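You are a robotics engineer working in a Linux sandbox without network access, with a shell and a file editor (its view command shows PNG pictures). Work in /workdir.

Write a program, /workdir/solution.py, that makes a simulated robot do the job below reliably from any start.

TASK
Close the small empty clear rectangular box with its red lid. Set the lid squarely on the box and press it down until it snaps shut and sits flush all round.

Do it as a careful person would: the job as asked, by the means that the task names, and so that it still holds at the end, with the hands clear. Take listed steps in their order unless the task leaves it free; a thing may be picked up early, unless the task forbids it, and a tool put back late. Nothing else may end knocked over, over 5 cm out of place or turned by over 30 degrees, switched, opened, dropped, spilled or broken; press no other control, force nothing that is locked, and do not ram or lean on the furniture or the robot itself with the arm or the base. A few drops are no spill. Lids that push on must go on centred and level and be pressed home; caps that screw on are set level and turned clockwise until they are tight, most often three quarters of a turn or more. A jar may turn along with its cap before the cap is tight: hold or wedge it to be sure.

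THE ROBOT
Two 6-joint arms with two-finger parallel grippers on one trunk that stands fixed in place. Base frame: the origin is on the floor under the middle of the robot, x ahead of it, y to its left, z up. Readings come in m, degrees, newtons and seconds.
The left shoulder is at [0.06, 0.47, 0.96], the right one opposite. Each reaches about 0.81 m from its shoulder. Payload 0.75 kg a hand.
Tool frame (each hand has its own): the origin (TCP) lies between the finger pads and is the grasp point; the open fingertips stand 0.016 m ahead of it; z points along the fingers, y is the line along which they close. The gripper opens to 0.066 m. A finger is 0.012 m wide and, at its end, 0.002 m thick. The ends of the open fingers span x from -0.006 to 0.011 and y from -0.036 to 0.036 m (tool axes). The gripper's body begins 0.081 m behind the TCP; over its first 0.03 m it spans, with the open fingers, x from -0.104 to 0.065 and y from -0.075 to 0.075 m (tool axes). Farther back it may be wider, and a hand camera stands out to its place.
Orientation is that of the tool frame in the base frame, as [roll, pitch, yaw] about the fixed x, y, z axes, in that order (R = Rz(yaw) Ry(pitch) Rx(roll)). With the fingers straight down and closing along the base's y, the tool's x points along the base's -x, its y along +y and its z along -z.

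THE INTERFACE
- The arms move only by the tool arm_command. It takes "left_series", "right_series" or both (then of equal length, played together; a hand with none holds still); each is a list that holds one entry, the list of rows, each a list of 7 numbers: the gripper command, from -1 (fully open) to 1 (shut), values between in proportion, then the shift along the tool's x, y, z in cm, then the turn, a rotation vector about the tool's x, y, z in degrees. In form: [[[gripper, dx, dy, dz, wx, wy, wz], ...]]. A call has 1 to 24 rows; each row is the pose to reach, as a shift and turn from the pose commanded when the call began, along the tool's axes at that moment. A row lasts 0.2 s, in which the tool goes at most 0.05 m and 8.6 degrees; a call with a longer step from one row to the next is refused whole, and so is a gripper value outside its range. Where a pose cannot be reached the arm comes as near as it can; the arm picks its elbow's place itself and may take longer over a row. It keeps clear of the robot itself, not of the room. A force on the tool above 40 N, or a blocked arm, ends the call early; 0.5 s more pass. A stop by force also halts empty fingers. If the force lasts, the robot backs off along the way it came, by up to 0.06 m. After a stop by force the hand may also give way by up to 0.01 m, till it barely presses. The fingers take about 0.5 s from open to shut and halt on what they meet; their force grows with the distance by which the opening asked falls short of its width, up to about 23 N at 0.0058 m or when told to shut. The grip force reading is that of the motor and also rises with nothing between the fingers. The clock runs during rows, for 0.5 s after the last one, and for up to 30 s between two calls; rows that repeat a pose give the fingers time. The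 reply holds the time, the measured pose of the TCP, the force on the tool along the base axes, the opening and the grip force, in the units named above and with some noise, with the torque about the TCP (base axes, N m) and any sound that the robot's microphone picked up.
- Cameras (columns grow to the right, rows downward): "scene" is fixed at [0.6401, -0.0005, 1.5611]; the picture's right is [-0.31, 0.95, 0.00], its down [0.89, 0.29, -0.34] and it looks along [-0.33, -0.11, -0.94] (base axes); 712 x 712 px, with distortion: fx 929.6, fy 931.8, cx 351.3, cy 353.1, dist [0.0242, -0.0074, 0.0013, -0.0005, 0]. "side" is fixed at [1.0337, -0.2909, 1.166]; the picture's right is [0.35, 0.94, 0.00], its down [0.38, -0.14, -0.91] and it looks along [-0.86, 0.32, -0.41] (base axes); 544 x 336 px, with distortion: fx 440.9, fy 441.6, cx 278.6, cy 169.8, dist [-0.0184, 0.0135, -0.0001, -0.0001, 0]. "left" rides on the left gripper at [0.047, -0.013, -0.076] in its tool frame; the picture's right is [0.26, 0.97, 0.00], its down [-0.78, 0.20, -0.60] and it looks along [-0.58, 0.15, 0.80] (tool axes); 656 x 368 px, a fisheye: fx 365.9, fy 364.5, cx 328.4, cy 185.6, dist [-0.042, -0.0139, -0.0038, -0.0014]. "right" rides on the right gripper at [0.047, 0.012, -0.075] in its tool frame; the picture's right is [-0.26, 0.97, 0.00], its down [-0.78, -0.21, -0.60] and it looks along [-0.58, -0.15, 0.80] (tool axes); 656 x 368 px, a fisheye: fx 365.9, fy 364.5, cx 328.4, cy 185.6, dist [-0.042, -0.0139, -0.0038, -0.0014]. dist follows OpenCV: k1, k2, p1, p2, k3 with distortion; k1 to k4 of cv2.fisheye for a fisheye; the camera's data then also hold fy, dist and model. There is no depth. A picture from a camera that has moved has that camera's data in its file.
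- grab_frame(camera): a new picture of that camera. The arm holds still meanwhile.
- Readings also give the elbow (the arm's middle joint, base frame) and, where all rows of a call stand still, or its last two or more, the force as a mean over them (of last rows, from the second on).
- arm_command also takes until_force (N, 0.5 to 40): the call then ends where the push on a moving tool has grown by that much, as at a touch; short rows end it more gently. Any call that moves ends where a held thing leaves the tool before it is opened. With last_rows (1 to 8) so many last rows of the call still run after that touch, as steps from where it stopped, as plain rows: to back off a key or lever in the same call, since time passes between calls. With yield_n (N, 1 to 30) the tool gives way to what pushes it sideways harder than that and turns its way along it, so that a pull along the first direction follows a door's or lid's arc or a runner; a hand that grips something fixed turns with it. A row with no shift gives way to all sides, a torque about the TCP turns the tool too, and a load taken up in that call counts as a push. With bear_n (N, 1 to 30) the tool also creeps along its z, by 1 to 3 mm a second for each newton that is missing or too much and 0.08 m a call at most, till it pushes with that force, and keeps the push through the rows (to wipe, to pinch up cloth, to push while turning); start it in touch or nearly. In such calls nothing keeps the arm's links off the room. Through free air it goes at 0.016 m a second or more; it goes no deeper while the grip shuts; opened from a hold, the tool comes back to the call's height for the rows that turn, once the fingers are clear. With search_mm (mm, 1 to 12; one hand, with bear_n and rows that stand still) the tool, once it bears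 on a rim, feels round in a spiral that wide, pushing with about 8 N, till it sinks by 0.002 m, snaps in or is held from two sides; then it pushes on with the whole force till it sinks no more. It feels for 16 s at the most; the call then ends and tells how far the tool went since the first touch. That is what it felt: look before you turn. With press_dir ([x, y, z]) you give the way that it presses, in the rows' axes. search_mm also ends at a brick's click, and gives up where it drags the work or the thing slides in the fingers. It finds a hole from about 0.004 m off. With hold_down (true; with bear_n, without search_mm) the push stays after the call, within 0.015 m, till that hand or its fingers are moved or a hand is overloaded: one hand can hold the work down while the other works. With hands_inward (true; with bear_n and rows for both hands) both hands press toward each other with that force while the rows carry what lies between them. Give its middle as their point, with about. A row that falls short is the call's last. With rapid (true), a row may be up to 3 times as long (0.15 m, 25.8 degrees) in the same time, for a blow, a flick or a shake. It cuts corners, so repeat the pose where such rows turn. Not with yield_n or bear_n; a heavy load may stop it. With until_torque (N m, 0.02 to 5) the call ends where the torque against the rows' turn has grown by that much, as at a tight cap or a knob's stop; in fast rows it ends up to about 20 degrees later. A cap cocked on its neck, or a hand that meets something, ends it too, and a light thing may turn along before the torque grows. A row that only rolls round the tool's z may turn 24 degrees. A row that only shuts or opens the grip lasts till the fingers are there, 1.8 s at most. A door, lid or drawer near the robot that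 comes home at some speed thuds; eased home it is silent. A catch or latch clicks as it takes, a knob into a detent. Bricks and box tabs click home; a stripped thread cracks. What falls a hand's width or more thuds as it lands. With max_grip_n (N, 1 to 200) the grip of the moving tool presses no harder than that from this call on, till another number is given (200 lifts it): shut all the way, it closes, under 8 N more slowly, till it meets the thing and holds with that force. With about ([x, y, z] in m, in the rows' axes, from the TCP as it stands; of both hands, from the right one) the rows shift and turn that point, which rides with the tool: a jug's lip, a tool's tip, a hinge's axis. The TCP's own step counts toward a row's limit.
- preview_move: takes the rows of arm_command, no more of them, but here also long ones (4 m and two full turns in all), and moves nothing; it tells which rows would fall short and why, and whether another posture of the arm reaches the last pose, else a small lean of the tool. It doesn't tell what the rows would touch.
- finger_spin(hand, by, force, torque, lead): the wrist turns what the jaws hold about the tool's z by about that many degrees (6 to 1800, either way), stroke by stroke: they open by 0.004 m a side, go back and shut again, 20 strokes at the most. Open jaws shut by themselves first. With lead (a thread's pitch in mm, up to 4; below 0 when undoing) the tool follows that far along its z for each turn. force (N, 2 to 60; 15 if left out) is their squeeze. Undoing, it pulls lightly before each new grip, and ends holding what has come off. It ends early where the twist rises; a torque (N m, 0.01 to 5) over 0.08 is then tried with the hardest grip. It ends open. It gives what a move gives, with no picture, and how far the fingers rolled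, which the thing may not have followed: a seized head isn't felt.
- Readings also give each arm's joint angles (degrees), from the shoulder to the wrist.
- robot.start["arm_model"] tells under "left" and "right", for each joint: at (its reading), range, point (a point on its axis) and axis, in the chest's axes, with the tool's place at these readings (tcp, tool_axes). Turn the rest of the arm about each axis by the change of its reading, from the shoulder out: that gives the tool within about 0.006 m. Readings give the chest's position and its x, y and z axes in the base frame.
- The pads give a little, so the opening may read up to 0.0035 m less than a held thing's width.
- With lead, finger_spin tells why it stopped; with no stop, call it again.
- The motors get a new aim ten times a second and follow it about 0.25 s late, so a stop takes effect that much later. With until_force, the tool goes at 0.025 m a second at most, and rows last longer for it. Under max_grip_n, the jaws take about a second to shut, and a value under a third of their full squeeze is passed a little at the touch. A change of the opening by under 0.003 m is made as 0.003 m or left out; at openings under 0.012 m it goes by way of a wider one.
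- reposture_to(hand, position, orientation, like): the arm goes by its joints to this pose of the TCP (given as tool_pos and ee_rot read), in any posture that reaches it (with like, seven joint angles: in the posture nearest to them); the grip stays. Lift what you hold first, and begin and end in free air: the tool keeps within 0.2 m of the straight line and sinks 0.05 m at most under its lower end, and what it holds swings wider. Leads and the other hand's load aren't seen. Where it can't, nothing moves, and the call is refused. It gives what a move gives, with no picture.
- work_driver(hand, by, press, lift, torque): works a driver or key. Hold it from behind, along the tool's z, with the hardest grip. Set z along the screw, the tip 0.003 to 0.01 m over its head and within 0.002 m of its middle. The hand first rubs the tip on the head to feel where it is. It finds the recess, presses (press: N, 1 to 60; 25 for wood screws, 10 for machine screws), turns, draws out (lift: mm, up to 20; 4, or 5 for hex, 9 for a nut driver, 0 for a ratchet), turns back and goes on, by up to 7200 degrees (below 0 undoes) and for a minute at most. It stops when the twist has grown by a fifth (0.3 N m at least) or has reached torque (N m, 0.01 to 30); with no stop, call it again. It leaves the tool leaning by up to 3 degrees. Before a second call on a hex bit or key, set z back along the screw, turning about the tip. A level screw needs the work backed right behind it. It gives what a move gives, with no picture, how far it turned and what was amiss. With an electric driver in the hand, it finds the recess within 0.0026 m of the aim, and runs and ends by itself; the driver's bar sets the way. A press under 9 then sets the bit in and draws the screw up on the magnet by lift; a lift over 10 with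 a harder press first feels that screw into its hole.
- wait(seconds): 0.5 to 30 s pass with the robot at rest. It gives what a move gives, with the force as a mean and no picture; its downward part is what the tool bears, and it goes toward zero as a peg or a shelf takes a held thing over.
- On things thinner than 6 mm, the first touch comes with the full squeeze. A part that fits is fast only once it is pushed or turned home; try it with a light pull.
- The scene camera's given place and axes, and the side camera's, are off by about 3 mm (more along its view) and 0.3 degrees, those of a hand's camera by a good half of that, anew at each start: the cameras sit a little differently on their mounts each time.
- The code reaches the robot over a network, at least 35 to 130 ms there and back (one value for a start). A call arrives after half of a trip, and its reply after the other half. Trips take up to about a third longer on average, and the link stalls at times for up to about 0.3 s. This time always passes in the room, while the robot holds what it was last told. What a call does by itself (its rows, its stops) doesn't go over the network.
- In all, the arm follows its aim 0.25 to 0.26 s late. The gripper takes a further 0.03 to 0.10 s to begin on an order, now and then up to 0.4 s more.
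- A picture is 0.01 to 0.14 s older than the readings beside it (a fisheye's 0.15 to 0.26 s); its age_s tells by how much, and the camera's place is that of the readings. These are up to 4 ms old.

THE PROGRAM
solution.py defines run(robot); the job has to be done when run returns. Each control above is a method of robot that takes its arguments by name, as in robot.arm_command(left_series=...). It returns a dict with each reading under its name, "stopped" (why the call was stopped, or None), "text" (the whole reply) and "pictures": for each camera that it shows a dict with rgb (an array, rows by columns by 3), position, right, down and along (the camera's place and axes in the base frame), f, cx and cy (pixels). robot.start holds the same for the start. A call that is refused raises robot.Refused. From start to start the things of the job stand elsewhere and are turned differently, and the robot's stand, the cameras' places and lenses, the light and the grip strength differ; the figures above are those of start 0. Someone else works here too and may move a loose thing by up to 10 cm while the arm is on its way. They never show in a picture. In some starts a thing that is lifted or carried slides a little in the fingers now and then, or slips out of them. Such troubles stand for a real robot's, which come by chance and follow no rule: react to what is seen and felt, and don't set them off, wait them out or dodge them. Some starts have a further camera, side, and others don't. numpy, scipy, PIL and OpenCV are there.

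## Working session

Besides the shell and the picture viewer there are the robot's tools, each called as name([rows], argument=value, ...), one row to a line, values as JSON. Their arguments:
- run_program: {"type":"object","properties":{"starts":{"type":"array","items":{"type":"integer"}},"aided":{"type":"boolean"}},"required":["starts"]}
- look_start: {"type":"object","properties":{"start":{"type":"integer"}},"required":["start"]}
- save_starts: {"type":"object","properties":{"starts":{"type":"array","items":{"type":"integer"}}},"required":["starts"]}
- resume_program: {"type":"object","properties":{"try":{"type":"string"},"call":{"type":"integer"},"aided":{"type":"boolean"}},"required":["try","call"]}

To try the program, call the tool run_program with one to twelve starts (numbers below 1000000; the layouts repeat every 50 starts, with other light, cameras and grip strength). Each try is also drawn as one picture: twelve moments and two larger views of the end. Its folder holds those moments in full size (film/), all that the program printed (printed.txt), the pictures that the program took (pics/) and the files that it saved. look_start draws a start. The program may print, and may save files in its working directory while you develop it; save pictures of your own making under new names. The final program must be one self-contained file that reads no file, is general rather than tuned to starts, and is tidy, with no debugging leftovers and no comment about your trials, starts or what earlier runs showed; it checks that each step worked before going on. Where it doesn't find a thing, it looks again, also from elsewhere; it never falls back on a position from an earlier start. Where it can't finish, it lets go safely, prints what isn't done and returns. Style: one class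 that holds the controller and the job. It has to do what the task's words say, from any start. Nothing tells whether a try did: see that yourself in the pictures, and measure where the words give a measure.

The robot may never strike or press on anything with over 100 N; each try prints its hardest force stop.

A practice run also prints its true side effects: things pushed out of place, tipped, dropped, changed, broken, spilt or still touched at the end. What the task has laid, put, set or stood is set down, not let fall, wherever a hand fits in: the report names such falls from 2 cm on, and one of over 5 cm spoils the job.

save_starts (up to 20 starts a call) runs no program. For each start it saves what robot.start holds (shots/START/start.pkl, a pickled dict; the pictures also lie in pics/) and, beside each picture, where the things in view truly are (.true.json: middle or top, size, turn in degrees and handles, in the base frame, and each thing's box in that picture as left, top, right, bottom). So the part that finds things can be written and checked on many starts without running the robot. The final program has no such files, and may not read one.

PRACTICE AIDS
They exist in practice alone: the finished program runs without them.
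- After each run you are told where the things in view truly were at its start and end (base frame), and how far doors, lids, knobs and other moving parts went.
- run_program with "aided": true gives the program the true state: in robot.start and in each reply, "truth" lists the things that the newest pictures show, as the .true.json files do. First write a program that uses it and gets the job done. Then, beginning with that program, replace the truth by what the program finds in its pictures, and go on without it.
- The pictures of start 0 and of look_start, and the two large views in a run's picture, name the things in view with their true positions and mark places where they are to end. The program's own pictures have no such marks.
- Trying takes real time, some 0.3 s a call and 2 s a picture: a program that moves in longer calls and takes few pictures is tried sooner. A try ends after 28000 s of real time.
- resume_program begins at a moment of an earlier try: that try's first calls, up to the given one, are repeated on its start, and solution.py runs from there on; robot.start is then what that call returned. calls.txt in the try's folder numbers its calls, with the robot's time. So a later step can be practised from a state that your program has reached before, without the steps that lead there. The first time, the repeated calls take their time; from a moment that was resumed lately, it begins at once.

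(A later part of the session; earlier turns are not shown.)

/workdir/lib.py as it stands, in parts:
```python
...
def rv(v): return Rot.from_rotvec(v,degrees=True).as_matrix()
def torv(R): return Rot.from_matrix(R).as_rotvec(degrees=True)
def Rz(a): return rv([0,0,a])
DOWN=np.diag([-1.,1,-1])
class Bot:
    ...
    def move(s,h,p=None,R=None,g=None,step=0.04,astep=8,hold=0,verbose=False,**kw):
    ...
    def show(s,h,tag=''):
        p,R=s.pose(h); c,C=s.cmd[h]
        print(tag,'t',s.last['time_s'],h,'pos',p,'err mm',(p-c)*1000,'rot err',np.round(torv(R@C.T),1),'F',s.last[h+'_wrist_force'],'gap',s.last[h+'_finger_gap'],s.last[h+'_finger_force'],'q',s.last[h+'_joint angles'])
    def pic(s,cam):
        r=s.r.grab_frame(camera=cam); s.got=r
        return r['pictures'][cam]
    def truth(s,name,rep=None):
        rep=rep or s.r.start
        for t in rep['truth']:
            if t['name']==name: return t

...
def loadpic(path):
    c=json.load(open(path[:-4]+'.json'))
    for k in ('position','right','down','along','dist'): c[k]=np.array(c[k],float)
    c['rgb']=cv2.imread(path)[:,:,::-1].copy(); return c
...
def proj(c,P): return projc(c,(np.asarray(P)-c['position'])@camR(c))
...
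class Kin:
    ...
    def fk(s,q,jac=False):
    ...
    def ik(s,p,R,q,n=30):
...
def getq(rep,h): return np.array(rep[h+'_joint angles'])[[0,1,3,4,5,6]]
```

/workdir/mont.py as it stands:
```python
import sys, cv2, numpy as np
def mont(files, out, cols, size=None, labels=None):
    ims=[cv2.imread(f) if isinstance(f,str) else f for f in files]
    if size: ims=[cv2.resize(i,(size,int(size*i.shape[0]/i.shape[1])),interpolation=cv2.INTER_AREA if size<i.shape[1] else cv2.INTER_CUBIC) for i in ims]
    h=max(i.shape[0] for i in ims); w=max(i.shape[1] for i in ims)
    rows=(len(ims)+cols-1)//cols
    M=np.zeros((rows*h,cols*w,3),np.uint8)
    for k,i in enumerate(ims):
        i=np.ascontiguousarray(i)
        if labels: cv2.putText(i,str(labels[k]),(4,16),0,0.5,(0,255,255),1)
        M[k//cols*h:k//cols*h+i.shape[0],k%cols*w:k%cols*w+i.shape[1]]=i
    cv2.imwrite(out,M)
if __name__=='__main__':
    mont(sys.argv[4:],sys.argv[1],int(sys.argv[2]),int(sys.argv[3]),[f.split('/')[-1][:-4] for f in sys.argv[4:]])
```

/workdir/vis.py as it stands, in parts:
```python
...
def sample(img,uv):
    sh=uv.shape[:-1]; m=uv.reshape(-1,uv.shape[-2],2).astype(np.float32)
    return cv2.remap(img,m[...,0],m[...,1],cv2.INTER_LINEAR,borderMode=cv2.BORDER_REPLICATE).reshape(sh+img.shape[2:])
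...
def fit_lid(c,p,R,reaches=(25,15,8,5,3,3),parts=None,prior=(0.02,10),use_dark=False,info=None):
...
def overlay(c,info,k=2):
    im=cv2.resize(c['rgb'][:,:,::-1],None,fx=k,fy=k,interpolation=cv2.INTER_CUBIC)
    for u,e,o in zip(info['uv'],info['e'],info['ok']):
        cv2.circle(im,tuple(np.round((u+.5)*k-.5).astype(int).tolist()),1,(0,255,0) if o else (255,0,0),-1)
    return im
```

run_program(starts=[2])

```text
start 2: the program ran to its end; ended at 83 s after 103 calls; force stops 0; side effects: none; picture: runs/006_start2/film.png
truly, at the start (base frame, m): sample box middle [0.453, 0.059, 0.75], turned -142.0 degrees; lid middle [0.46, -0.177, 0.738], turned -135.0 degrees; kitchen scale tare button middle [0.657, -0.078, 0.739], slid to -0.0 (shut 0.0, open 0.002); storage box middle [0.423, 0.416, 0.788], turned -129.0 degrees; kitchen scale middle [0.679, 0.021, 0.729], turned -45.0 degrees
truly, at the end (base frame, m): sample box middle [0.453, 0.059, 0.75], turned -142.0 degrees; lid middle [0.46, -0.177, 0.738], turned -135.0 degrees; kitchen scale tare button middle [0.657, -0.078, 0.739], slid to -0.0 (shut 0.0, open 0.002); kitchen scale middle [0.679, 0.021, 0.729], turned -45.0 degrees; sanding block middle [0.753, -0.117, 0.735], turned -133.0 degrees; rubber stamp middle [0.792, -0.191, 0.759], turned -135.0 degrees; storage box middle [0.423, 0.416, 0.788], turned -129.0 degrees; marker pen middle [0.859, -0.039, 0.729], turned -55.0 degrees; ink pad middle [0.884, -0.24, 0.728], turned -45.0 degrees
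truly, parts that move: kitchen scale tare button slides from 0 (shut) to 2 (open) mm: -0 at the start, -0 to -0 on the way, -0 at the end
-6.1, -4.4, -0.9]
1.4 [-0.03 -0.08  0.15  0.11  1.89 -0.2 ] [-0.  -0.1  0.2  0.1  1.9 -0.2] [-2.0, -1.4, 0.8]
0.9 [-0.06 -0.07  0.16  0.54  1.11 -0.56] [-0.1 -0.1  0.2  0.6  1.1 -0.6] [1.3, 1.0, 2.7]
0.4 [-0.08 -0.11  0.25 -0.17  0.65  0.23] [-0.1 -0.1  0.2 -0.2  0.7  0.2] [-0.6, -1.1, 1.5]
0 [-0.01 -0.12  0.29 -0.16 -0.09  0.45] [-0.  -0.1  0.2 -0.1  0.1  0.3] [0.3, -0.2, 2.1]
-0.3 [-0.02 -0.09  0.21 -0.08 -0.03  0.3 ] [-0.  -0.1  0.2  0.  -0.   0.3] [-7.7, -5.7, -1.1]
-0.6 [-0.03 -0.06  0.17 -0.38 -0.58  0.35] [-0.  -0.1  0.2 -0.4 -0.5  0.3] [-1.1, -1.6, 2.1]
-2 [-0.06 -0.07  0.13  0.07 -1.58  0.06] [-0.  -0.1  0.2 -0.1 -1.6  0.2] [0.8, 0.6, 2.7]
-2.2 [-0.06 -0.08  0.13  0.17 -1.87 -0.02] [-0.  -0.1  0.2  0.1 -1.9  0.1] [-2.1, -1.6, 1.5]
-2.4 [-0.06 -0.09  0.2   0.22 -2.02 -0.06] [-0.  -0.1  0.2  0.1 -1.9  0.1] [-7.4, -5.1, -0.1]
0 [-0.03 -0.01  0.04  0.24 -0.41 -0.31] [-0.  -0.1  0.2  0.3 -0.5 -0.3] [-3.1, -1.3, 0.6]
joint 5
1 [-0.03  0.01  0.03 -0.04 -0.35  0.87] [-0.  -0.1  0.2  0.  -0.4  0.9] [1.7, 0.3, 2.1]
2 [ 0.04 -0.08  0.2  -0.4  -0.49  2.41] [-0.  -0.1  0.2 -0.3 -0.4  2.2] [0.4, -0.9, 0.5]
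2.3 [-0.01 -0.06  0.17  0.11 -0.43  2.14] [-0.  -0.1  0.2  0.  -0.4  2.2] [-1.6, 0.0, 1.1]
2.6 [-0.01 -0.02  0.15  0.2  -0.44  2.15] [-0.  -0.1  0.2  0.3 -0.4  2. ] [-1.6, 0.2, 1.1]
2.9 [-0.04 -0.02  0.15  0.3  -0.44  2.32] [-0.  -0.1  0.2  0.3 -0.4  2.3] [-1.7, -0.8, -0.7]
2.4 [ 0.   -0.06  0.25 -0.02 -0.32  2.51] [-0.  -0.1  0.2  0.1 -0.2  2.4] [-3.8, -4.1, -0.6]
1.9 [0.   0.01 0.17 0.05 0.01 1.95] [-0.  -0.1  0.2  0.2  0.1  1.8] [-5.6, -2.7, -0.8]
1.4 [-0.02 -0.01  0.19  0.2   0.13  1.29] [-0.  -0.1  0.2  0.2  0.3  1.2] [-7.1, -4.6, -0.4]
0.9 [-0.03  0.    0.15  0.19  0.16  0.77] [-0.   0.   0.2  0.2  0.3  0.7] [-6.9, -5.0, -0.8]
0.4 [-0.05  0.03  0.09  0.27  0.22  0.26] [-0.   0.   0.1  0.2  0.3  0.3] [-8.3, -5.8, -1.2]
0 [-0.    0.04  0.06  0.08  0.22  0.46] [-0.   0.   0.1  0.2  0.3  0.3] [-6.8, -4.9, -1.0]
-0.3 [-0.05  0.05  0.01  0.26  0.28 -0.25] [-0.   0.   0.1  0.2  0.3 -0.2] [-6.8, -3.5, 0.6]
-0.6 [-0.    0.01  0.1   0.1   0.11 -0.44] [-0.   0.   0.1  0.2  0.3 -0.6] [-7.2, -5.3, 0.7]
-2 [-0.05  0.03  0.07  0.21  0.13 -1.69] [-0.   0.   0.1  0.1  0.3 -1.7] [-8.6, -5.2, -0.3]
-2.2 [-0.04  0.07 -0.05  0.    0.27 -2.03] [-0.   0.  -0.   0.   0.3 -2. ] [-5.7, -3.5, -0.6]
-2.4 [-0.05  0.07 -0.08  0.    0.3  -2.38] [-0.   0.  -0.   0.   0.3 -2.4] [-0.6, -1.3, 0.9]
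0 [-0.04  0.05 -0.04  0.07  0.1  -0.35] [-0.   0.  -0.   0.1  0.1 -0.4] [-3.8, -2.3, -0.9]
```

```bash
cd /workdir; cat $(ls -d runs/* | tail -1)/printed.txt
```

```text
[ 37.1055  25.864   85.8393   6.2971  38.7431 -11.8064] [ 0.4972 -0.1218  0.9239] [ 0.4967 -0.1217  0.9239]
joint 0
1 [ 0.86 -0.77  0.31 -0.07  0.36  0.31] [ 0.9 -0.8  0.3  0.   0.4  0.2] [-11.2, -8.9, -0.6]
2 [ 1.85 -0.62  0.24 -0.24  0.35  0.26] [ 1.9 -0.7  0.3 -0.3  0.4  0.3] [-12.0, -10.7, -0.5]
2.3 [ 2.02 -0.64  0.25  0.2   0.32 -0.02] [ 2.  -0.6  0.2  0.1  0.4  0. ] [-10.7, -9.6, 1.2]
2.6 [ 2.45 -0.53  0.1  -0.1   0.42  0.15] [ 2.4 -0.6  0.2  0.   0.4  0. ] [-10.8, -9.3, -0.3]
2.9 [ 2.81 -0.55  0.06 -0.23  0.46  0.39] [ 2.9 -0.6  0.1 -0.4  0.5  0.5] [-11.4, -10.2, -0.4]
2.4 [ 2.52 -0.49  0.03 -0.16  0.44  0.08] [ 2.5 -0.6  0.1 -0.1  0.5  0. ] [-14.9, -11.0, -1.3]
1.9 [ 1.86 -0.52  0.1   0.39  0.38 -0.39] [ 1.9 -0.5  0.1  0.3  0.5 -0.4] [-9.7, -6.5, 0.5]
1.4 [ 1.41 -0.57  0.11  0.12  0.37 -0.22] [ 1.4 -0.5  0.1  0.1  0.5 -0.3] [-5.4, -4.8, 0.8]
0.9 [ 0.96 -0.49 -0.01  0.12  0.52 -0.1 ] [ 1.  -0.5  0.1  0.1  0.5 -0.1] [-7.2, -4.4, 2.0]
0.4 [ 0.57 -0.47 -0.   -0.04  0.47  0.03] [ 0.6 -0.5 -0.   0.   0.5 -0.1] [-7.1, -4.4, 1.2]
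0 [ 0.17 -0.43 -0.02 -0.11  0.45  0.  ] [ 0.2 -0.5 -0.  -0.1  0.5 -0.1] [-6.6, -5.1, 0.1]
-0.3 [-0.29 -0.48  0.07  0.28  0.35 -0.18] [-0.3 -0.5 -0.   0.3  0.5 -0.2] [-7.9, -3.3, 2.6]
-0.6 [-0.49 -0.43 -0.04  0.08  0.49 -0.02] [-0.5 -0.5 -0.   0.1  0.5 -0.1] [-2.2, -0.3, 2.5]
-2 [-1.78 -0.4  -0.04 -0.15  0.42  0.08] [-1.8 -0.5 -0.  -0.1  0.5  0. ] [-6.8, -5.4, 0.6]
-2.2 [-2.12 -0.47  0.07 -0.04  0.41 -0.13] [-2.1 -0.5 -0.  -0.1  0.5 -0.1] [-10.4, -6.6, -0.4]
-2.4 [-2.29 -0.39 -0.1   0.08  0.5  -0.02] [-2.3 -0.4 -0.   0.2  0.5 -0.2] [-10.1, -5.8, 1.0]
0 [-0.08 -0.4  -0.09 -0.16  0.48  0.27] [-0.1 -0.4 -0.  -0.2  0.5  0.3] [-6.7, -5.0, 0.0]
joint 1
1 [ 0.01  0.19  0.02 -0.2  -0.04  0.32] [-0.   0.2 -0.  -0.3 -0.   0.4] [-0.4, -1.0, 5.6]
2 [ 0.05  1.35 -0.03 -0.35 -0.05  0.5 ] [-0.   1.3 -0.  -0.3 -0.   0.4] [-6.2, -4.0, 2.6]
2.3 [ 0.03  1.54 -0.05 -0.22 -0.    0.36] [-0.   1.5 -0.  -0.2 -0.   0.4] [-1.5, -0.7, 6.5]
2.6 [ 0.04  1.91  0.02 -0.27  0.15  0.47] [-0.   1.9  0.1 -0.2  0.2  0.3] [-6.3, -4.3, 2.6]
2.9 [ 0.05  2.02 -0.03 -0.28  0.1   0.49] [-0.   2.   0.1 -0.2  0.1  0.3] [0.8, 1.0, 5.3]
2.4 [ 0.    1.99  0.08 -0.14  0.23  0.33] [-0.   2.   0.1 -0.2  0.3  0.4] [-7.1, -4.7, 1.2]
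1.9 [-0.04  1.97  0.09  0.13  0.28  0.18] [-0.   2.   0.1  0.2  0.4  0.1] [-2.3, -0.8, 0.6]
1.4 [-0.05  1.96  0.09 -0.12  0.26  0.09] [-0.   2.  -0.  -0.1  0.4  0.1] [-0.9, -0.4, -2.7]
0.9 [-0.04  1.96  0.04  0.04  0.33  0.16] [-0.   2.  -0.   0.1  0.4  0.1] [3.2, 3.0, -3.0]
0.4 [-0.04  2.   -0.03  0.04  0.35  0.16] [-0.   2.  -0.   0.1  0.4  0.1] [10.4, 6.5, -5.0]
0 [-0.03  1.83 -0.02  0.01  0.01  0.2 ] [-0.   1.8 -0.   0.1  0.1  0.1] [17.4, 11.3, -3.7]
-0.3 [-0.05  1.71 -0.08  0.17  0.41 -0.02] [-0.   1.6 -0.   0.1  0.4  0.1] [8.5, 5.8, -6.2]
-0.6 [-0.07  1.22 -0.01  0.13  0.32  0.02] [-0.   1.2 -0.   0.1  0.3  0.1] [10.2, 7.9, -5.2]
-2 [-0.02 -0.26 -0.02 -0.15  0.17  0.12] [-0.  -0.3 -0.  -0.2  0.3  0.1] [14.1, 10.4, -3.3]
-2.2 [-0.09 -0.38 -0.01 -0.08  0.19  0.01] [-0.  -0.4 -0.  -0.2  0.3  0.1] [8.6, 7.3, -5.6]
-2.4 [-0.04 -0.77  0.01 -0.16  0.03  0.14] [-0.  -0.8  0.1 -0.2 -0.   0.1] [16.4, 12.1, -1.6]
0 [-0.06 -0.75  0.04  0.26  0.04 -0.12] [-0.  -0.8  0.2  0.2 -0.   0. ] [-0.6, -0.9, 3.6]
joint 2
1 [-0.02 -0.58  0.56 -0.03 -0.09  0.1 ] [-0.  -0.6  0.7  0.  -0.1  0. ] [1.6, -0.3, 3.8]
2 [-0.   -0.54  1.78 -0.03 -0.14  0.11] [-0.  -0.6  1.9  0.  -0.1  0. ] [-2.9, -1.4, 2.6]
2.3 [-0.02 -0.49  2.18  0.05 -0.07  0.01] [-0.  -0.5  2.2  0.  -0.   0. ] [3.1, 2.8, 4.8]
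2.6 [ 0.01 -0.49  2.73 -0.19 -0.24  0.18] [-0.  -0.5  2.7 -0.1 -0.2  0.1] [-1.7, -1.8, 0.8]
2.9 [ 0.01 -0.47  2.72 -0.25 -0.07  0.23] [-0.  -0.5  2.8 -0.2 -0.   0.1] [3.9, 2.6, 5.0]
2.4 [-0.02 -0.49  2.75  0.13  0.08  0.  ] [-0.  -0.5  2.8  0.   0.1  0.1] [-11.8, -8.2, 1.0]
1.9 [-0.01 -0.47  2.15 -0.19  0.11  0.21] [-0.  -0.5  2.2 -0.1  0.2  0.1] [-13.2, -10.0, -1.1]
1.4 [ 0.01 -0.47  1.86  0.1   0.34  0.02] [-0.  -0.5  1.9  0.1  0.4  0. ] [-11.3, -8.4, 0.2]
0.9 [-0.01 -0.42  1.19 -0.12  0.44  0.03] [-0.  -0.5  1.3 -0.1  0.4  0. ] [-9.0, -7.4, 0.2]
0.4 [-0.01 -0.46  0.99  0.32  0.22 -0.12] [-0.  -0.5  1.   0.3  0.2 -0.1] [-9.2, -6.3, 0.6]
0 [-0.03 -0.44  0.51  0.05  0.14 -0.15] [-0.  -0.5  0.5  0.   0.2 -0.1] [-12.7, -10.2, 0.7]
-0.3 [-0.03 -0.34 -0.29 -0.05  0.33 -0.03] [-0.  -0.4 -0.2 -0.2  0.4  0.1] [-14.2, -11.2, -1.0]
-0.6 [-0.06 -0.36 -0.28  0.2   0.17 -0.08] [-0.  -0.4 -0.2  0.1  0.3  0. ] [-9.6, -7.7, 0.8]
-2 [-0.02 -0.39 -1.7   0.19  0.2  -0.01] [-0.  -0.4 -1.7  0.2  0.3  0. ] [-13.6, -10.9, -2.8]
-2.2 [ 0.   -0.33 -2.03 -0.07  0.13  0.05] [-0.  -0.4 -2.  -0.1  0.1  0. ] [-6.0, -5.5, 2.2]
-2.4 [-0.01 -0.36 -1.96 -0.02 -0.    0.  ] [-0.  -0.4 -2.  -0.1  0.1  0. ] [-12.0, -10.1, -0.8]
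0 [-0.04 -0.3  -0.26  0.15 -0.03 -0.11] [-0.  -0.3 -0.3  0.  -0.   0. ] [2.7, 3.3, 3.7]
joint 3
1 [ 0.02 -0.29 -0.1   0.71 -0.03  0.01] [-0.  -0.3 -0.1  0.7 -0.   0. ] [4.1, 3.2, 4.5]
2 [-0.01 -0.26 -0.1   2.23  0.12 -0.26] [-0.  -0.3 -0.1  2.2  0.2 -0.2] [0.9, 0.7, 3.6]
2.3 [-0.01 -0.23 -0.15  2.03  0.21 -0.09] [-0.  -0.3 -0.   2.   0.2 -0.1] [0.0, -1.0, 3.5]
2.6 [ 0.02 -0.22 -0.16  2.16  0.21  0.34] [-0.  -0.3 -0.   2.2  0.1  0.3] [-0.4, 0.1, 3.9]
2.9 [-0.   -0.24 -0.02  2.71  0.04  0.05] [-0.  -0.3 -0.   2.6  0.1  0.2] [-0.5, 0.2, 4.3]
2.4 [ 0.03 -0.25  0.05  2.61 -0.02  0.07] [-0.  -0.3 -0.   2.6  0.1  0. ] [0.5, 0.7, 2.9]
1.9 [ 0.03 -0.21 -0.07  2.33  0.14  0.04] [-0.  -0.3 -0.   2.4  0.1  0. ] [-6.5, -3.4, 0.7]
1.4 [ 0.02 -0.21 -0.06  1.53  0.15  0.13] [-0.  -0.2 -0.   1.5  0.1  0.1] [-8.6, -5.7, -1.0]
0.9 [ 0.   -0.2  -0.03  0.62  0.21  0.4 ] [-0.  -0.2 -0.   0.5  0.3  0.4] [-9.2, -6.6, -1.0]
0.4 [ 0.01 -0.16 -0.12  0.68  0.06 -0.33] [-0.  -0.2 -0.   0.6 -0.  -0.2] [3.4, 3.0, 4.5]
0 [ 0.01 -0.17 -0.06  0.52 -0.01 -0.21] [-0.  -0.2 -0.   0.5 -0.  -0.2] [-1.4, 0.5, 1.9]
-0.3 [ 0.03 -0.2  -0.01 -0.45 -0.05  0.22] [-0.  -0.2 -0.  -0.4 -0.   0.1] [-2.1, -2.5, 0.7]
-0.6 [-0.01 -0.17 -0.01 -0.42 -0.08 -0.01] [-0.  -0.2 -0.  -0.5 -0.   0.1] [-1.9, -1.2, 0.6]
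-2 [-0.03 -0.16 -0.02 -1.5   0.28 -0.06] [-0.  -0.2 -0.  -1.6  0.4  0. ] [-5.0, -2.9, -0.1]
-2.2 [-0.03 -0.14 -0.04 -1.67  0.04 -0.02] [-0.  -0.2 -0.  -1.7  0.1  0. ] [4.5, 3.8, 4.0]
-2.4 [ 0.   -0.15  0.01 -2.67 -0.24  0.36] [-0.  -0.2 -0.  -2.6 -0.1  0.3] [-0.1, -0.1, 2.1]
0 [-0.04 -0.2   0.04  0.19  0.08 -0.34] [-0.  -0.2 -0.   0.1  0.1 -0.3] [-3.6, -1.6, -0.4]
joint 4
1 [-0.   -0.12  0.02  0.19  0.94 -0.31] [-0.  -0.2 -0.   0.1  1.1 -0.3] [-3.5, -3.5, -0.4]
2 [-0.03 -0.14  0.03  0.14  1.87 -0.38] [-0.  -0.2 -0.   0.   1.9 -0.3] [-8.0, -5.6, -1.7]
2.3 [-0.02 -0.11 -0.1   0.14  2.37 -0.37] [-0.  -0.2 -0.   0.   2.3 -0.3] [3.8, 2.7, 4.1]
2.6 [ 0.   -0.12  0.19  0.06  2.18 -0.21] [-0.  -0.1  0.2  0.   2.2 -0.3] [5.9, 5.0, 3.0]
2.9 [-0.03 -0.14  0.31 -0.06  2.79 -0.24] [-0.  -0.1  0.3  0.   2.9 -0.3] [-7.5, -6.0, -0.9]
2.4 [-0.01 -0.12  0.22  0.01  2.66  0.07] [-0.  -0.1  0.3  0.   2.7  0. ] [-0.3, 0.1, 2.9]
1.9 [-0.02 -0.09  0.18  0.18  2.38 -0.15] [-0.  -0.1  0.3  0.2  2.4 -0.2] [-6.1, -4.4, -0.9]
1.4 [-0.03 -0.08  0.15  0.11  1.89 -0.2 ] [-0.  -0.1  0.2  0.1  1.9 -0.2] [-2.0, -1.4, 0.8]
0.9 [-0.06 -0.07  0.16  0.54  1.11 -0.56] [-0.1 -0.1  0.2  0.6  1.1 -0.6] [1.3, 1.0, 2.7]
0.4 [-0.08 -0.11  0.25 -0.17  0.65  0.23] [-0.1 -0.1  0.2 -0.2  0.7  0.2] [-0.6, -1.1, 1.5]
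0 [-0.01 -0.12  0.29 -0.16 -0.09  0.45] [-0.  -0.1  0.2 -0.1  0.1  0.3] [0.3, -0.2, 2.1]
-0.3 [-0.02 -0.09  0.21 -0.08 -0.03  0.3 ] [-0.  -0.1  0.2  0.  -0.   0.3] [-7.7, -5.7, -1.1]
-0.6 [-0.03 -0.06  0.17 -0.38 -0.58  0.35] [-0.  -0.1  0.2 -0.4 -0.5  0.3] [-1.1, -1.6, 2.1]
-2 [-0.06 -0.07  0.13  0.07 -1.58  0.06] [-0.  -0.1  0.2 -0.1 -1.6  0.2] [0.8, 0.6, 2.7]
-2.2 [-0.06 -0.08  0.13  0.17 -1.87 -0.02] [-0.  -0.1  0.2  0.1 -1.9  0.1] [-2.1, -1.6, 1.5]
-2.4 [-0.06 -0.09  0.2   0.22 -2.02 -0.06] [-0.  -0.1  0.2  0.1 -1.9  0.1] [-7.4, -5.1, -0.1]
0 [-0.03 -0.01  0.04  0.24 -0.41 -0.31] [-0.  -0.1  0.2  0.3 -0.5 -0.3] [-3.1, -1.3, 0.6]
joint 5
1 [-0.03  0.01  0.03 -0.04 -0.35  0.87] [-0.  -0.1  0.2  0.  -0.4  0.9] [1.7, 0.3, 2.1]
2 [ 0.04 -0.08  0.2  -0.4  -0.49  2.41] [-0.  -0.1  0.2 -0.3 -0.4  2.2] [0.4, -0.9, 0.5]
2.3 [-0.01 -0.06  0.17  0.11 -0.43  2.14] [-0.  -0.1  0.2  0.  -0.4  2.2] [-1.6, 0.0, 1.1]
2.6 [-0.01 -0.02  0.15  0.2  -0.44  2.15] [-0.  -0.1  0.2  0.3 -0.4  2. ] [-1.6, 0.2, 1.1]
2.9 [-0.04 -0.02  0.15  0.3  -0.44  2.32] [-0.  -0.1  0.2  0.3 -0.4  2.3] [-1.7, -0.8, -0.7]
2.4 [ 0.   -0.06  0.25 -0.02 -0.32  2.51] [-0.  -0.1  0.2  0.1 -0.2  2.4] [-3.8, -4.1, -0.6]
1.9 [0.   0.01 0.17 0.05 0.01 1.95] [-0.  -0.1  0.2  0.2  0.1  1.8] [-5.6, -2.7, -0.8]
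1.4 [-0.02 -0.01  0.19  0.2   0.13  1.29] [-0.  -0.1  0.2  0.2  0.3  1.2] [-7.1, -4.6, -0.4]
0.9 [-0.03  0.    0.15  0.19  0.16  0.77] [-0.   0.   0.2  0.2  0.3  0.7] [-6.9, -5.0, -0.8]
0.4 [-0.05  0.03  0.09  0.27  0.22  0.26] [-0.   0.   0.1  0.2  0.3  0.3] [-8.3, -5.8, -1.2]
0 [-0.    0.04  0.06  0.08  0.22  0.46] [-0.   0.   0.1  0.2  0.3  0.3] [-6.8, -4.9, -1.0]
-0.3 [-0.05  0.05  0.01  0.26  0.28 -0.25] [-0.   0.   0.1  0.2  0.3 -0.2] [-6.8, -3.5, 0.6]
-0.6 [-0.    0.01  0.1   0.1   0.11 -0.44] [-0.   0.   0.1  0.2  0.3 -0.6] [-7.2, -5.3, 0.7]
-2 [-0.05  0.03  0.07  0.21  0.13 -1.69] [-0.   0.   0.1  0.1  0.3 -1.7] [-8.6, -5.2, -0.3]
-2.2 [-0.04  0.07 -0.05  0.    0.27 -2.03] [-0.   0.  -0.   0.   0.3 -2. ] [-5.7, -3.5, -0.6]
-2.4 [-0.05  0.07 -0.08  0.    0.3  -2.38] [-0.   0.  -0.   0.   0.3 -2.4] [-0.6, -1.3, 0.9]
0 [-0.04  0.05 -0.04  0.07  0.1  -0.35] [-0.   0.  -0.   0.1  0.1 -0.4] [-3.8, -2.3, -0.9]
```

```bash
cd /workdir; cat > ctl.py <<'E'
from vis import *
HI=np.array([0.1,0.6,0.25,0.2,0.25,0.2]); LO=-np.array([0.1,1.4,0.25,0.2,0.25,0.2])
TOL=np.array([0.08,0.1,0.15,0.4,0.25,0.5])
class Ctl(Bot):
    def __init__(s,robot):
        super().__init__(robot); s.K={h:Kin(robot.start,h) for h in ('left','right')}; s.bias={h:np.zeros(6) for h in s.K}
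    def q(s,h): return s.K[h].ik(*s.pose(h),getq(s.last,h))[0]
    def goto(s,h,p,R,tol=0.001,n=4,quiet=False,**kw):
        K=s.K[h]; q=s.q(h); qt,err=K.ik(p,R,q)
        if err>1e-3: print('unreachable',p,err); raise RuntimeError
        for i in range(n):
            e=qt-q; b=s.bias[h]+(e*0.9 if i else 0)
            if i==0: b=np.where(e>TOL,HI,np.where(e<-TOL,LO,b))
            else: b=np.where(e>TOL,np.maximum(b,HI),np.where(e<-TOL,np.minimum(b,LO),s.bias[h]))
            s.bias[h]=np.clip(b,2.2*LO-.3,2.5*HI+.3)
            s.move(h,*K.fk(qt+s.bias[h]),**kw); q=s.q(h)
            d=s.pose(h)[0]-p
            if np.linalg.norm(d)<tol or s.last['stopped']: break
        if not quiet: print('goto',h,i+1,'err',d*1e3,np.round(torv(s.pose(h)[1]@R.T),1),'q',np.round(q),'F',s.last[h+'_wrist_force'],'gap',s.last[h+'_finger_gap'],s.last[h+'_finger_force'])
    def see(s,cam,p,R,**kw):
        c=s.pic(cam); inf={}; res=fit_lid(c,p,R,info=inf,**kw)
        if res is None: print('no lid'); return p,R
        print('  see',cam,res[0],'rpy',np.round(Rot.from_matrix(res[1]).as_euler('xyz',degrees=True),1),inf['good'],'/',inf['tot'],'mad',round(inf['mad'],2),np.round(inf['sd'],1))
        s.n+=1; cv2.imwrite(f'fit_{s.n:02d}_{cam}.png',overlay(c,inf,1))
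        return res
    def tr(s,rep=None):
        rep=rep or s.last
        for t in rep.get('truth',[]):
            if t['name'] in ('lid','sample box'): print('  TRUE',t['name'],t['centre'],t['yaw'],'tilt',t['tilt'],t['foot_top_z'])
def gcmd(gap): return 1-2*gap/0.066
E
cat > solution.py <<'E'
import sys; sys.path.insert(0,'/workdir')
from ctl import *
def run(robot):
    b=Ctl(robot); h='right'
    lid=b.truth('lid'); P=np.r_[lid['centre'][:2],0.73]; Q=Rz(45)
    G=rv([0,-28,0])@DOWN
    front=np.array([-0.002,0,0.015]); rear=np.array([0.008,0,0.015])
    def pose(x,z): # front corner x, rear corner z
        t=np.array([x-(G@front)[0],0,z-(G@rear)[2]]); return P+Q@t,Q@G
    b.goto(h,*pose(-0.10,0.05),n=1,hold=1)
    P,Q=b.see(h,P,Q)
    b.goto(h,*pose(-0.095,0.005),hold=1)
    P,Q=b.see(h,P,Q)
    b.goto(h,*pose(-0.092,-0.008),hold=1,g=gcmd(0.060))
    P,Q=b.see(h,P,Q); print('tcp in lid',Q.T@(b.pose(h)[0]-P)*1e3,Q.T@(pose(-0.092,-0.008)[0]-P)*1e3)
    b.goto(h,*pose(-0.078,-0.009),hold=1,step=0.004)
    P,Q=b.see(h,P,Q); print('tcp in lid',Q.T@(b.pose(h)[0]-P)*1e3); b.tr(b.got)
    b.move(h,g=1,hold=4); b.show(h); b.tr()
    P,Q=b.see(h,P,Q); print('tcp in lid',Q.T@(b.pose(h)[0]-P)*1e3)
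    p,R=b.pose(h); rel=(R.T@(P-p),R.T@Q)
    b.goto(h,p+[0,0,0.04],R,step=0.008,n=1,hold=1); b.tr()
    for k in range(2):
        p,R=b.pose(h); P,Q=b.see(h,p+R@rel[0],R@rel[1]); b.pic('side'); b.tr(b.got)
        b.last=robot.wait(seconds=10)
E
```

```text
(no output)
```

run_program(starts=[2], aided=true)

```text
start 2: the program ran to its end; ended at 43 s after 26 calls; force stops 0; side effects: sample box/cap is still touched; picture: runs/007_start2/film.png
truly, at the start (base frame, m): sample box middle [0.453, 0.059, 0.75], turned -142.0 degrees; lid middle [0.46, -0.177, 0.738], turned -135.0 degrees; kitchen scale tare button middle [0.657, -0.078, 0.739], slid to -0.0 (shut 0.0, open 0.002); storage box middle [0.423, 0.416, 0.788], turned -129.0 degrees; kitchen scale middle [0.679, 0.021, 0.729], turned -45.0 degrees
truly, at the end (base frame, m): sample box middle [0.453, 0.059, 0.75], turned -142.0 degrees; lid middle [0.46, -0.187, 0.777], turned -139.0 degrees; kitchen scale tare button middle [0.657, -0.078, 0.739], slid to -0.0 (shut 0.0, open 0.002); sanding block middle [0.753, -0.117, 0.735], turned -133.0 degrees; storage box middle [0.423, 0.416, 0.788], turned -129.0 degrees; kitchen scale middle [0.679, 0.021, 0.729], turned -45.0 degrees; rubber stamp middle [0.792, -0.191, 0.759], turned -135.0 degrees
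truly, parts that move: kitchen scale tare button slides from 0 (shut) to 2 (open) mm: -0 at the start, -0 to -0 on the way, -0 at the end
goto right 1 err [-0.1611  3.3389  9.5   ] [-0.3  0.7 -1.4] q [ 31.  15. 132.  41.   9. -52.] F [1.6, 0.3, 4.9] gap 0.0659 0.1
  see right [ 0.4654 -0.1815  0.7355] rpy [-1.3 -1.6 44.2] 111 / 111 mad 0.12 [0.1 0.1 0.1 0.2 0.2 0.1]
goto right 4 err [-2.8021 -0.666  -0.1195] [-0.1  1.6 -1.9] q [  31.   25.  132.  133.    7. -143.] F [-6.1, -2.0, 7.0] gap 0.0659 0.1
  see right [ 0.4557 -0.1884  0.7269] rpy [-1.6  1.3 44.7] 56 / 102 mad 0.16 [0.2 0.2 0.1 0.2 0.2 0.1]
goto right 4 err [-2.919  -0.2726  0.8108] [ 0.1  1.5 -2.1] q [  31.   27.  131.  131.    6. -142.] F [0.5, 1.3, 2.5] gap 0.0602 0.2
  see right [ 0.4555 -0.1873  0.7272] rpy [-1.8  1.1 44.9] 62 / 97 mad 0.2 [0.3 0.2 0.1 0.2 0.2 0.2]
tcp in lid [-103.665     1.1652    9.9755] [-100.808   -0.       9.   ]
goto right 4 err [-2.4795  1.4996  1.4571] [-0.2  0.9 -0.4] q [  32.   29.  128.  123.    5. -135.] F [5.9, 6.1, -2.0] gap 0.0602 0.7
  see right [ 0.458  -0.1845  0.7288] rpy [-2.   1.  43.9] 50 / 96 mad 0.16 [0.2 0.3 0.1 0.2 0.3 0.2]
tcp in lid [-91.239    0.9901   7.9591]
  TRUE sample box [0.453, 0.059, 0.75] -142.0 tilt 0 [0.72, 0.781]
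  TRUE lid [0.461, -0.173, 0.738] -135.0 tilt 0 [0.73, 0.747]
 t 18.4 right pos [ 0.3914 -0.2488  0.7382] err mm [ 6.9853  7.0469 15.523 ] rot err [ 0.7 -0.7 -1.3] F [3.4, 3.9, 5.2] gap 0.0486 32.4 q [31.4, 28.7, 0.0, 128.7, 124.1, 5.5, -135.2]
  TRUE sample box [0.453, 0.059, 0.75] -142.0 tilt 0 [0.72, 0.781]
  TRUE lid [0.462, -0.175, 0.739] -137.0 tilt 1 [0.73, 0.748]
  see right [ 0.4577 -0.1863  0.7291] rpy [-1.8  1.  43. ] 34 / 98 mad 0.13 [2.3 2.8 0.3 0.5 0.4 0.9]
tcp in lid [-91.2553  -0.6995   7.5719]
goto right 1 err [-2.6 -4.1  3.4] [-0.5  1.4 -2.2] q [ 32.  20. 129.  31.   7. -40.] F [-0.9, 1.2, -8.7] gap 0.0486 33.0
  TRUE sample box [0.453, 0.059, 0.75] -142.0 tilt 0 [0.72, 0.781]
  TRUE lid [0.457, -0.19, 0.771] -139.0 tilt 5 [0.755, 0.786]
  see right [ 0.4575 -0.1926  0.7699] rpy [-1.   3.  40.6] 57 / 97 mad 0.13 [0.4 0.3 0.2 0.2 0.1 0.2]
  TRUE sample box [0.453, 0.059, 0.75] -142.0 tilt 0 [0.72, 0.781]
  TRUE lid [0.457, -0.19, 0.771] -139.0 tilt 5 [0.755, 0.786]
  see right [ 0.4599 -0.1903  0.7734] rpy [-0.9  2.5 40.8] 58 / 97 mad 0.1 [0.4 0.3 0.2 0.2 0.1 0.2]
  TRUE sample box [0.453, 0.059, 0.75] -142.0 tilt 0 [0.72, 0.781]
  TRUE lid [0.459, -0.188, 0.774] -139.0 tilt 4 [0.759, 0.789]
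```

```bash
cd /workdir; D=$(ls -d runs/* | tail -1); head -14 $D/printed.txt; ls $D; python3 mont.py v/a.png 3 656 $D/fit*.png $(ls $D/pics/*side.png | tail -2)
```

```text
goto right 1 err [-0.1611  3.3389  9.5   ] [-0.3  0.7 -1.4] q [ 31.  15. 132.  41.   9. -52.] F [1.6, 0.3, 4.9] gap 0.0659 0.1
  see right [ 0.4654 -0.1815  0.7355] rpy [-1.3 -1.6 44.2] 111 / 111 mad 0.12 [0.1 0.1 0.1 0.2 0.2 0.1]
goto right 4 err [-2.8021 -0.666  -0.1195] [-0.1  1.6 -1.9] q [  31.   25.  132.  133.    7. -143.] F [-6.1, -2.0, 7.0] gap 0.0659 0.1
  see right [ 0.4557 -0.1884  0.7269] rpy [-1.6  1.3 44.7] 56 / 102 mad 0.16 [0.2 0.2 0.1 0.2 0.2 0.1]
goto right 4 err [-2.919  -0.2726  0.8108] [ 0.1  1.5 -2.1] q [  31.   27.  131.  131.    6. -142.] F [0.5, 1.3, 2.5] gap 0.0602 0.2
  see right [ 0.4555 -0.1873  0.7272] rpy [-1.8  1.1 44.9] 62 / 97 mad 0.2 [0.3 0.2 0.1 0.2 0.2 0.2]
tcp in lid [-103.665     1.1652    9.9755] [-100.808   -0.       9.   ]
goto right 4 err [-2.4795  1.4996  1.4571] [-0.2  0.9 -0.4] q [  32.   29.  128.  123.    5. -135.] F [5.9, 6.1, -2.0] gap 0.0602 0.7
  see right [ 0.458  -0.1845  0.7288] rpy [-2.   1.  43.9] 50 / 96 mad 0.16 [0.2 0.3 0.1 0.2 0.3 0.2]
tcp in lid [-91.239    0.9901   7.9591]
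  TRUE sample box [0.453, 0.059, 0.75] -142.0 tilt 0 [0.72, 0.781]
  TRUE lid [0.461, -0.173, 0.738] -135.0 tilt 0 [0.73, 0.747]
 t 18.4 right pos [ 0.3914 -0.2488  0.7382] err mm [ 6.9853  7.0469 15.523 ] rot err [ 0.7 -0.7 -1.3] F [3.4, 3.9, 5.2] gap 0.0486 32.4 q [31.4, 28.7, 0.0, 128.7, 124.1, 5.5, -135.2]
  TRUE sample box [0.453, 0.059, 0.75] -142.0 tilt 0 [0.72, 0.781]
calls.txt
film
film.png
fit_01_right.png
fit_02_right.png
fit_03_right.png
fit_04_right.png
fit_05_right.png
fit_06_right.png
fit_07_right.png
pics
printed.txt
solution.py
```

View /workdir/v/a.png

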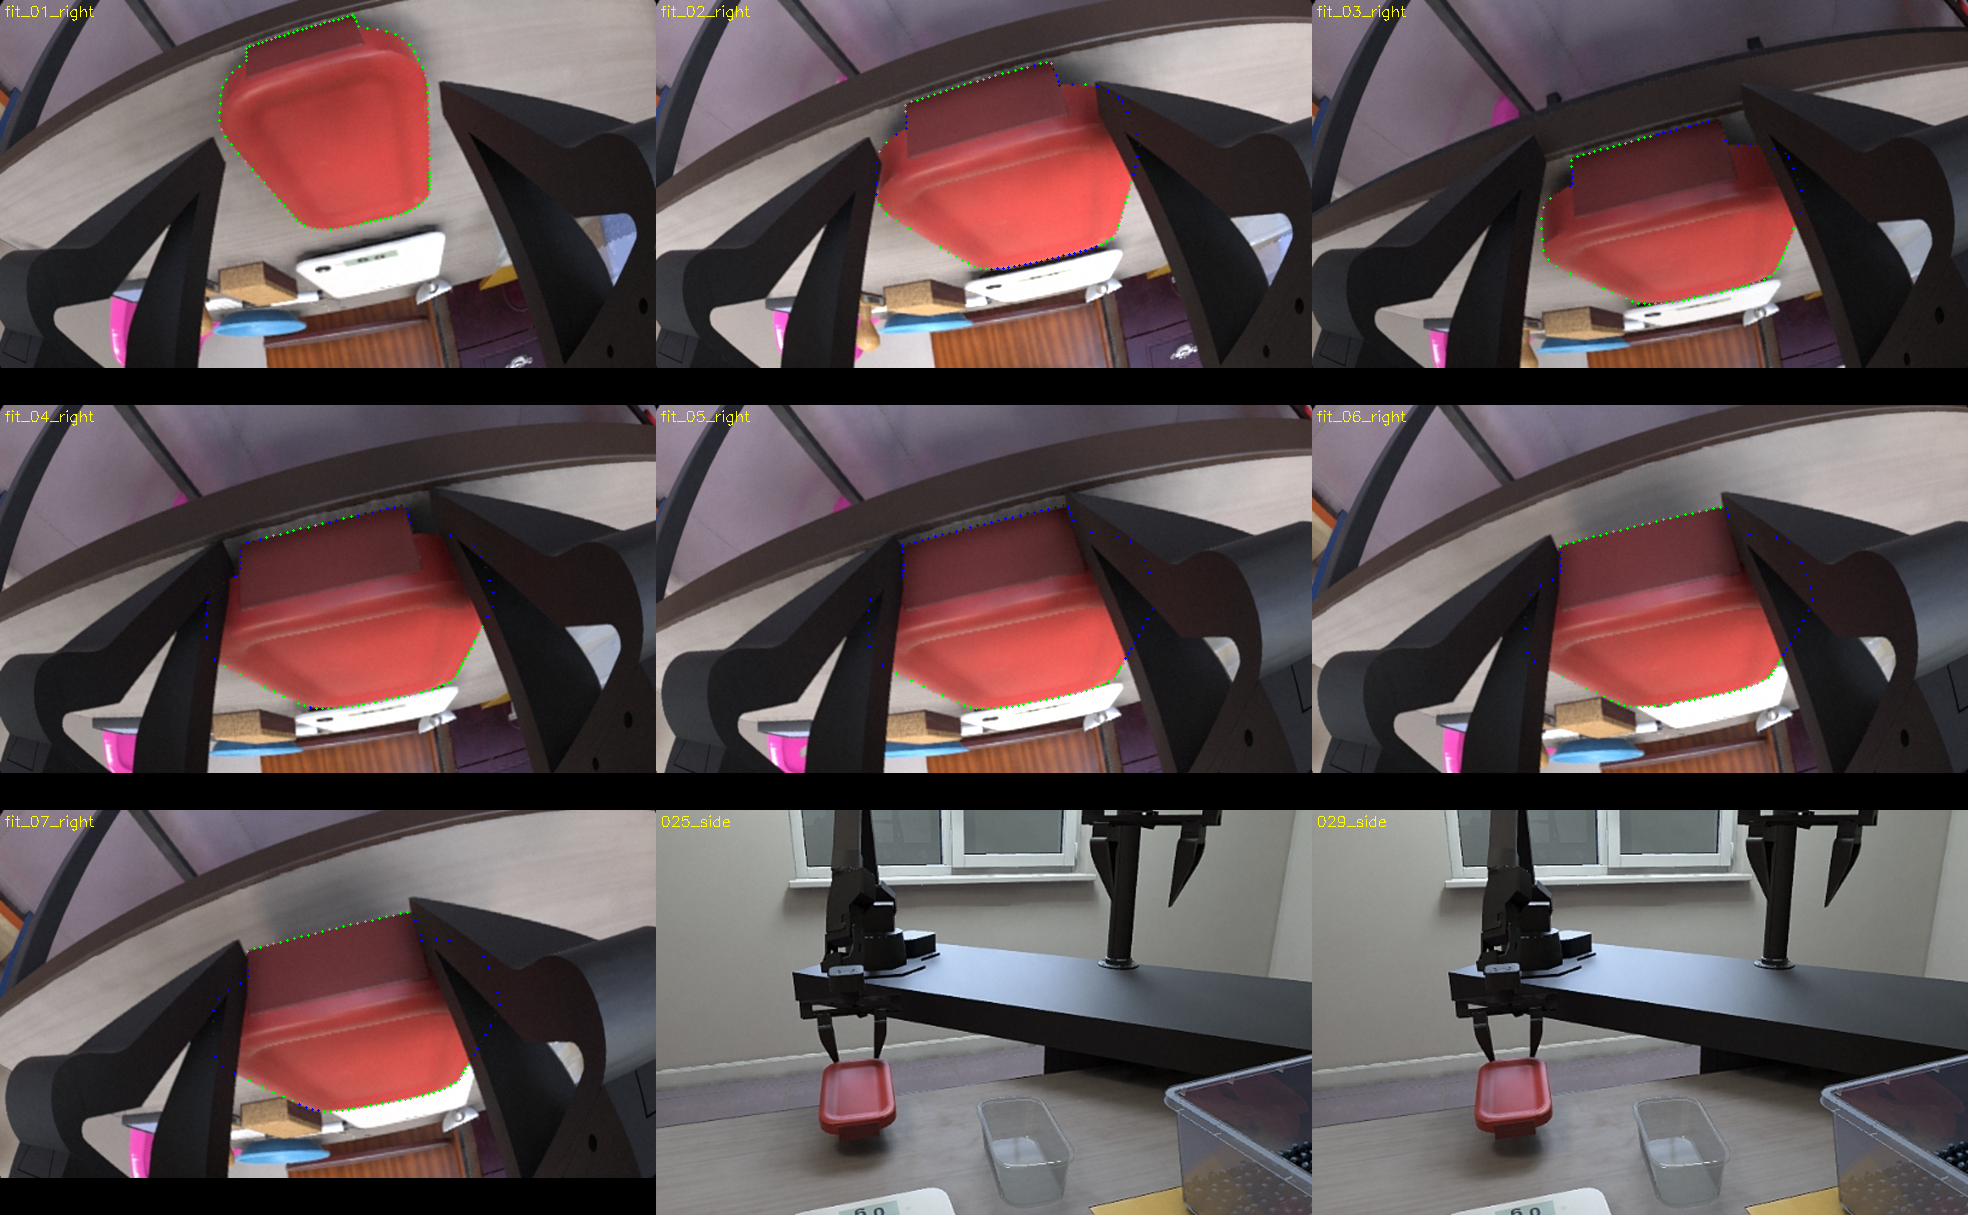

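```bash
cd /workdir; cat > t4.py <<'E'
from vis import *; from mont import mont
ims=[]
for s in range(30):
    f=f'shots/{s}/pics/000_scene.png'; c=loadpic(f)
    t=[t for t in json.load(open(f[:-4]+'.true.json'))['things'] if t['name']=='sample box'][0]
    X,Y=np.meshgrid(np.arange(-0.1,0.1,0.00055),np.arange(-0.065,0.065,0.00055))
    P=np.stack([X,Y,0*X],-1)@Rz(t['yaw']).T+[*t['centre'][:2],0.781]
    ims.append(sample(c['rgb'],proj(c,P))[:,:,::-1])
mont(ims,'v/a.png',5,None,list(range(30)))
E
python3 t4.py
```

```text
(no output)
```

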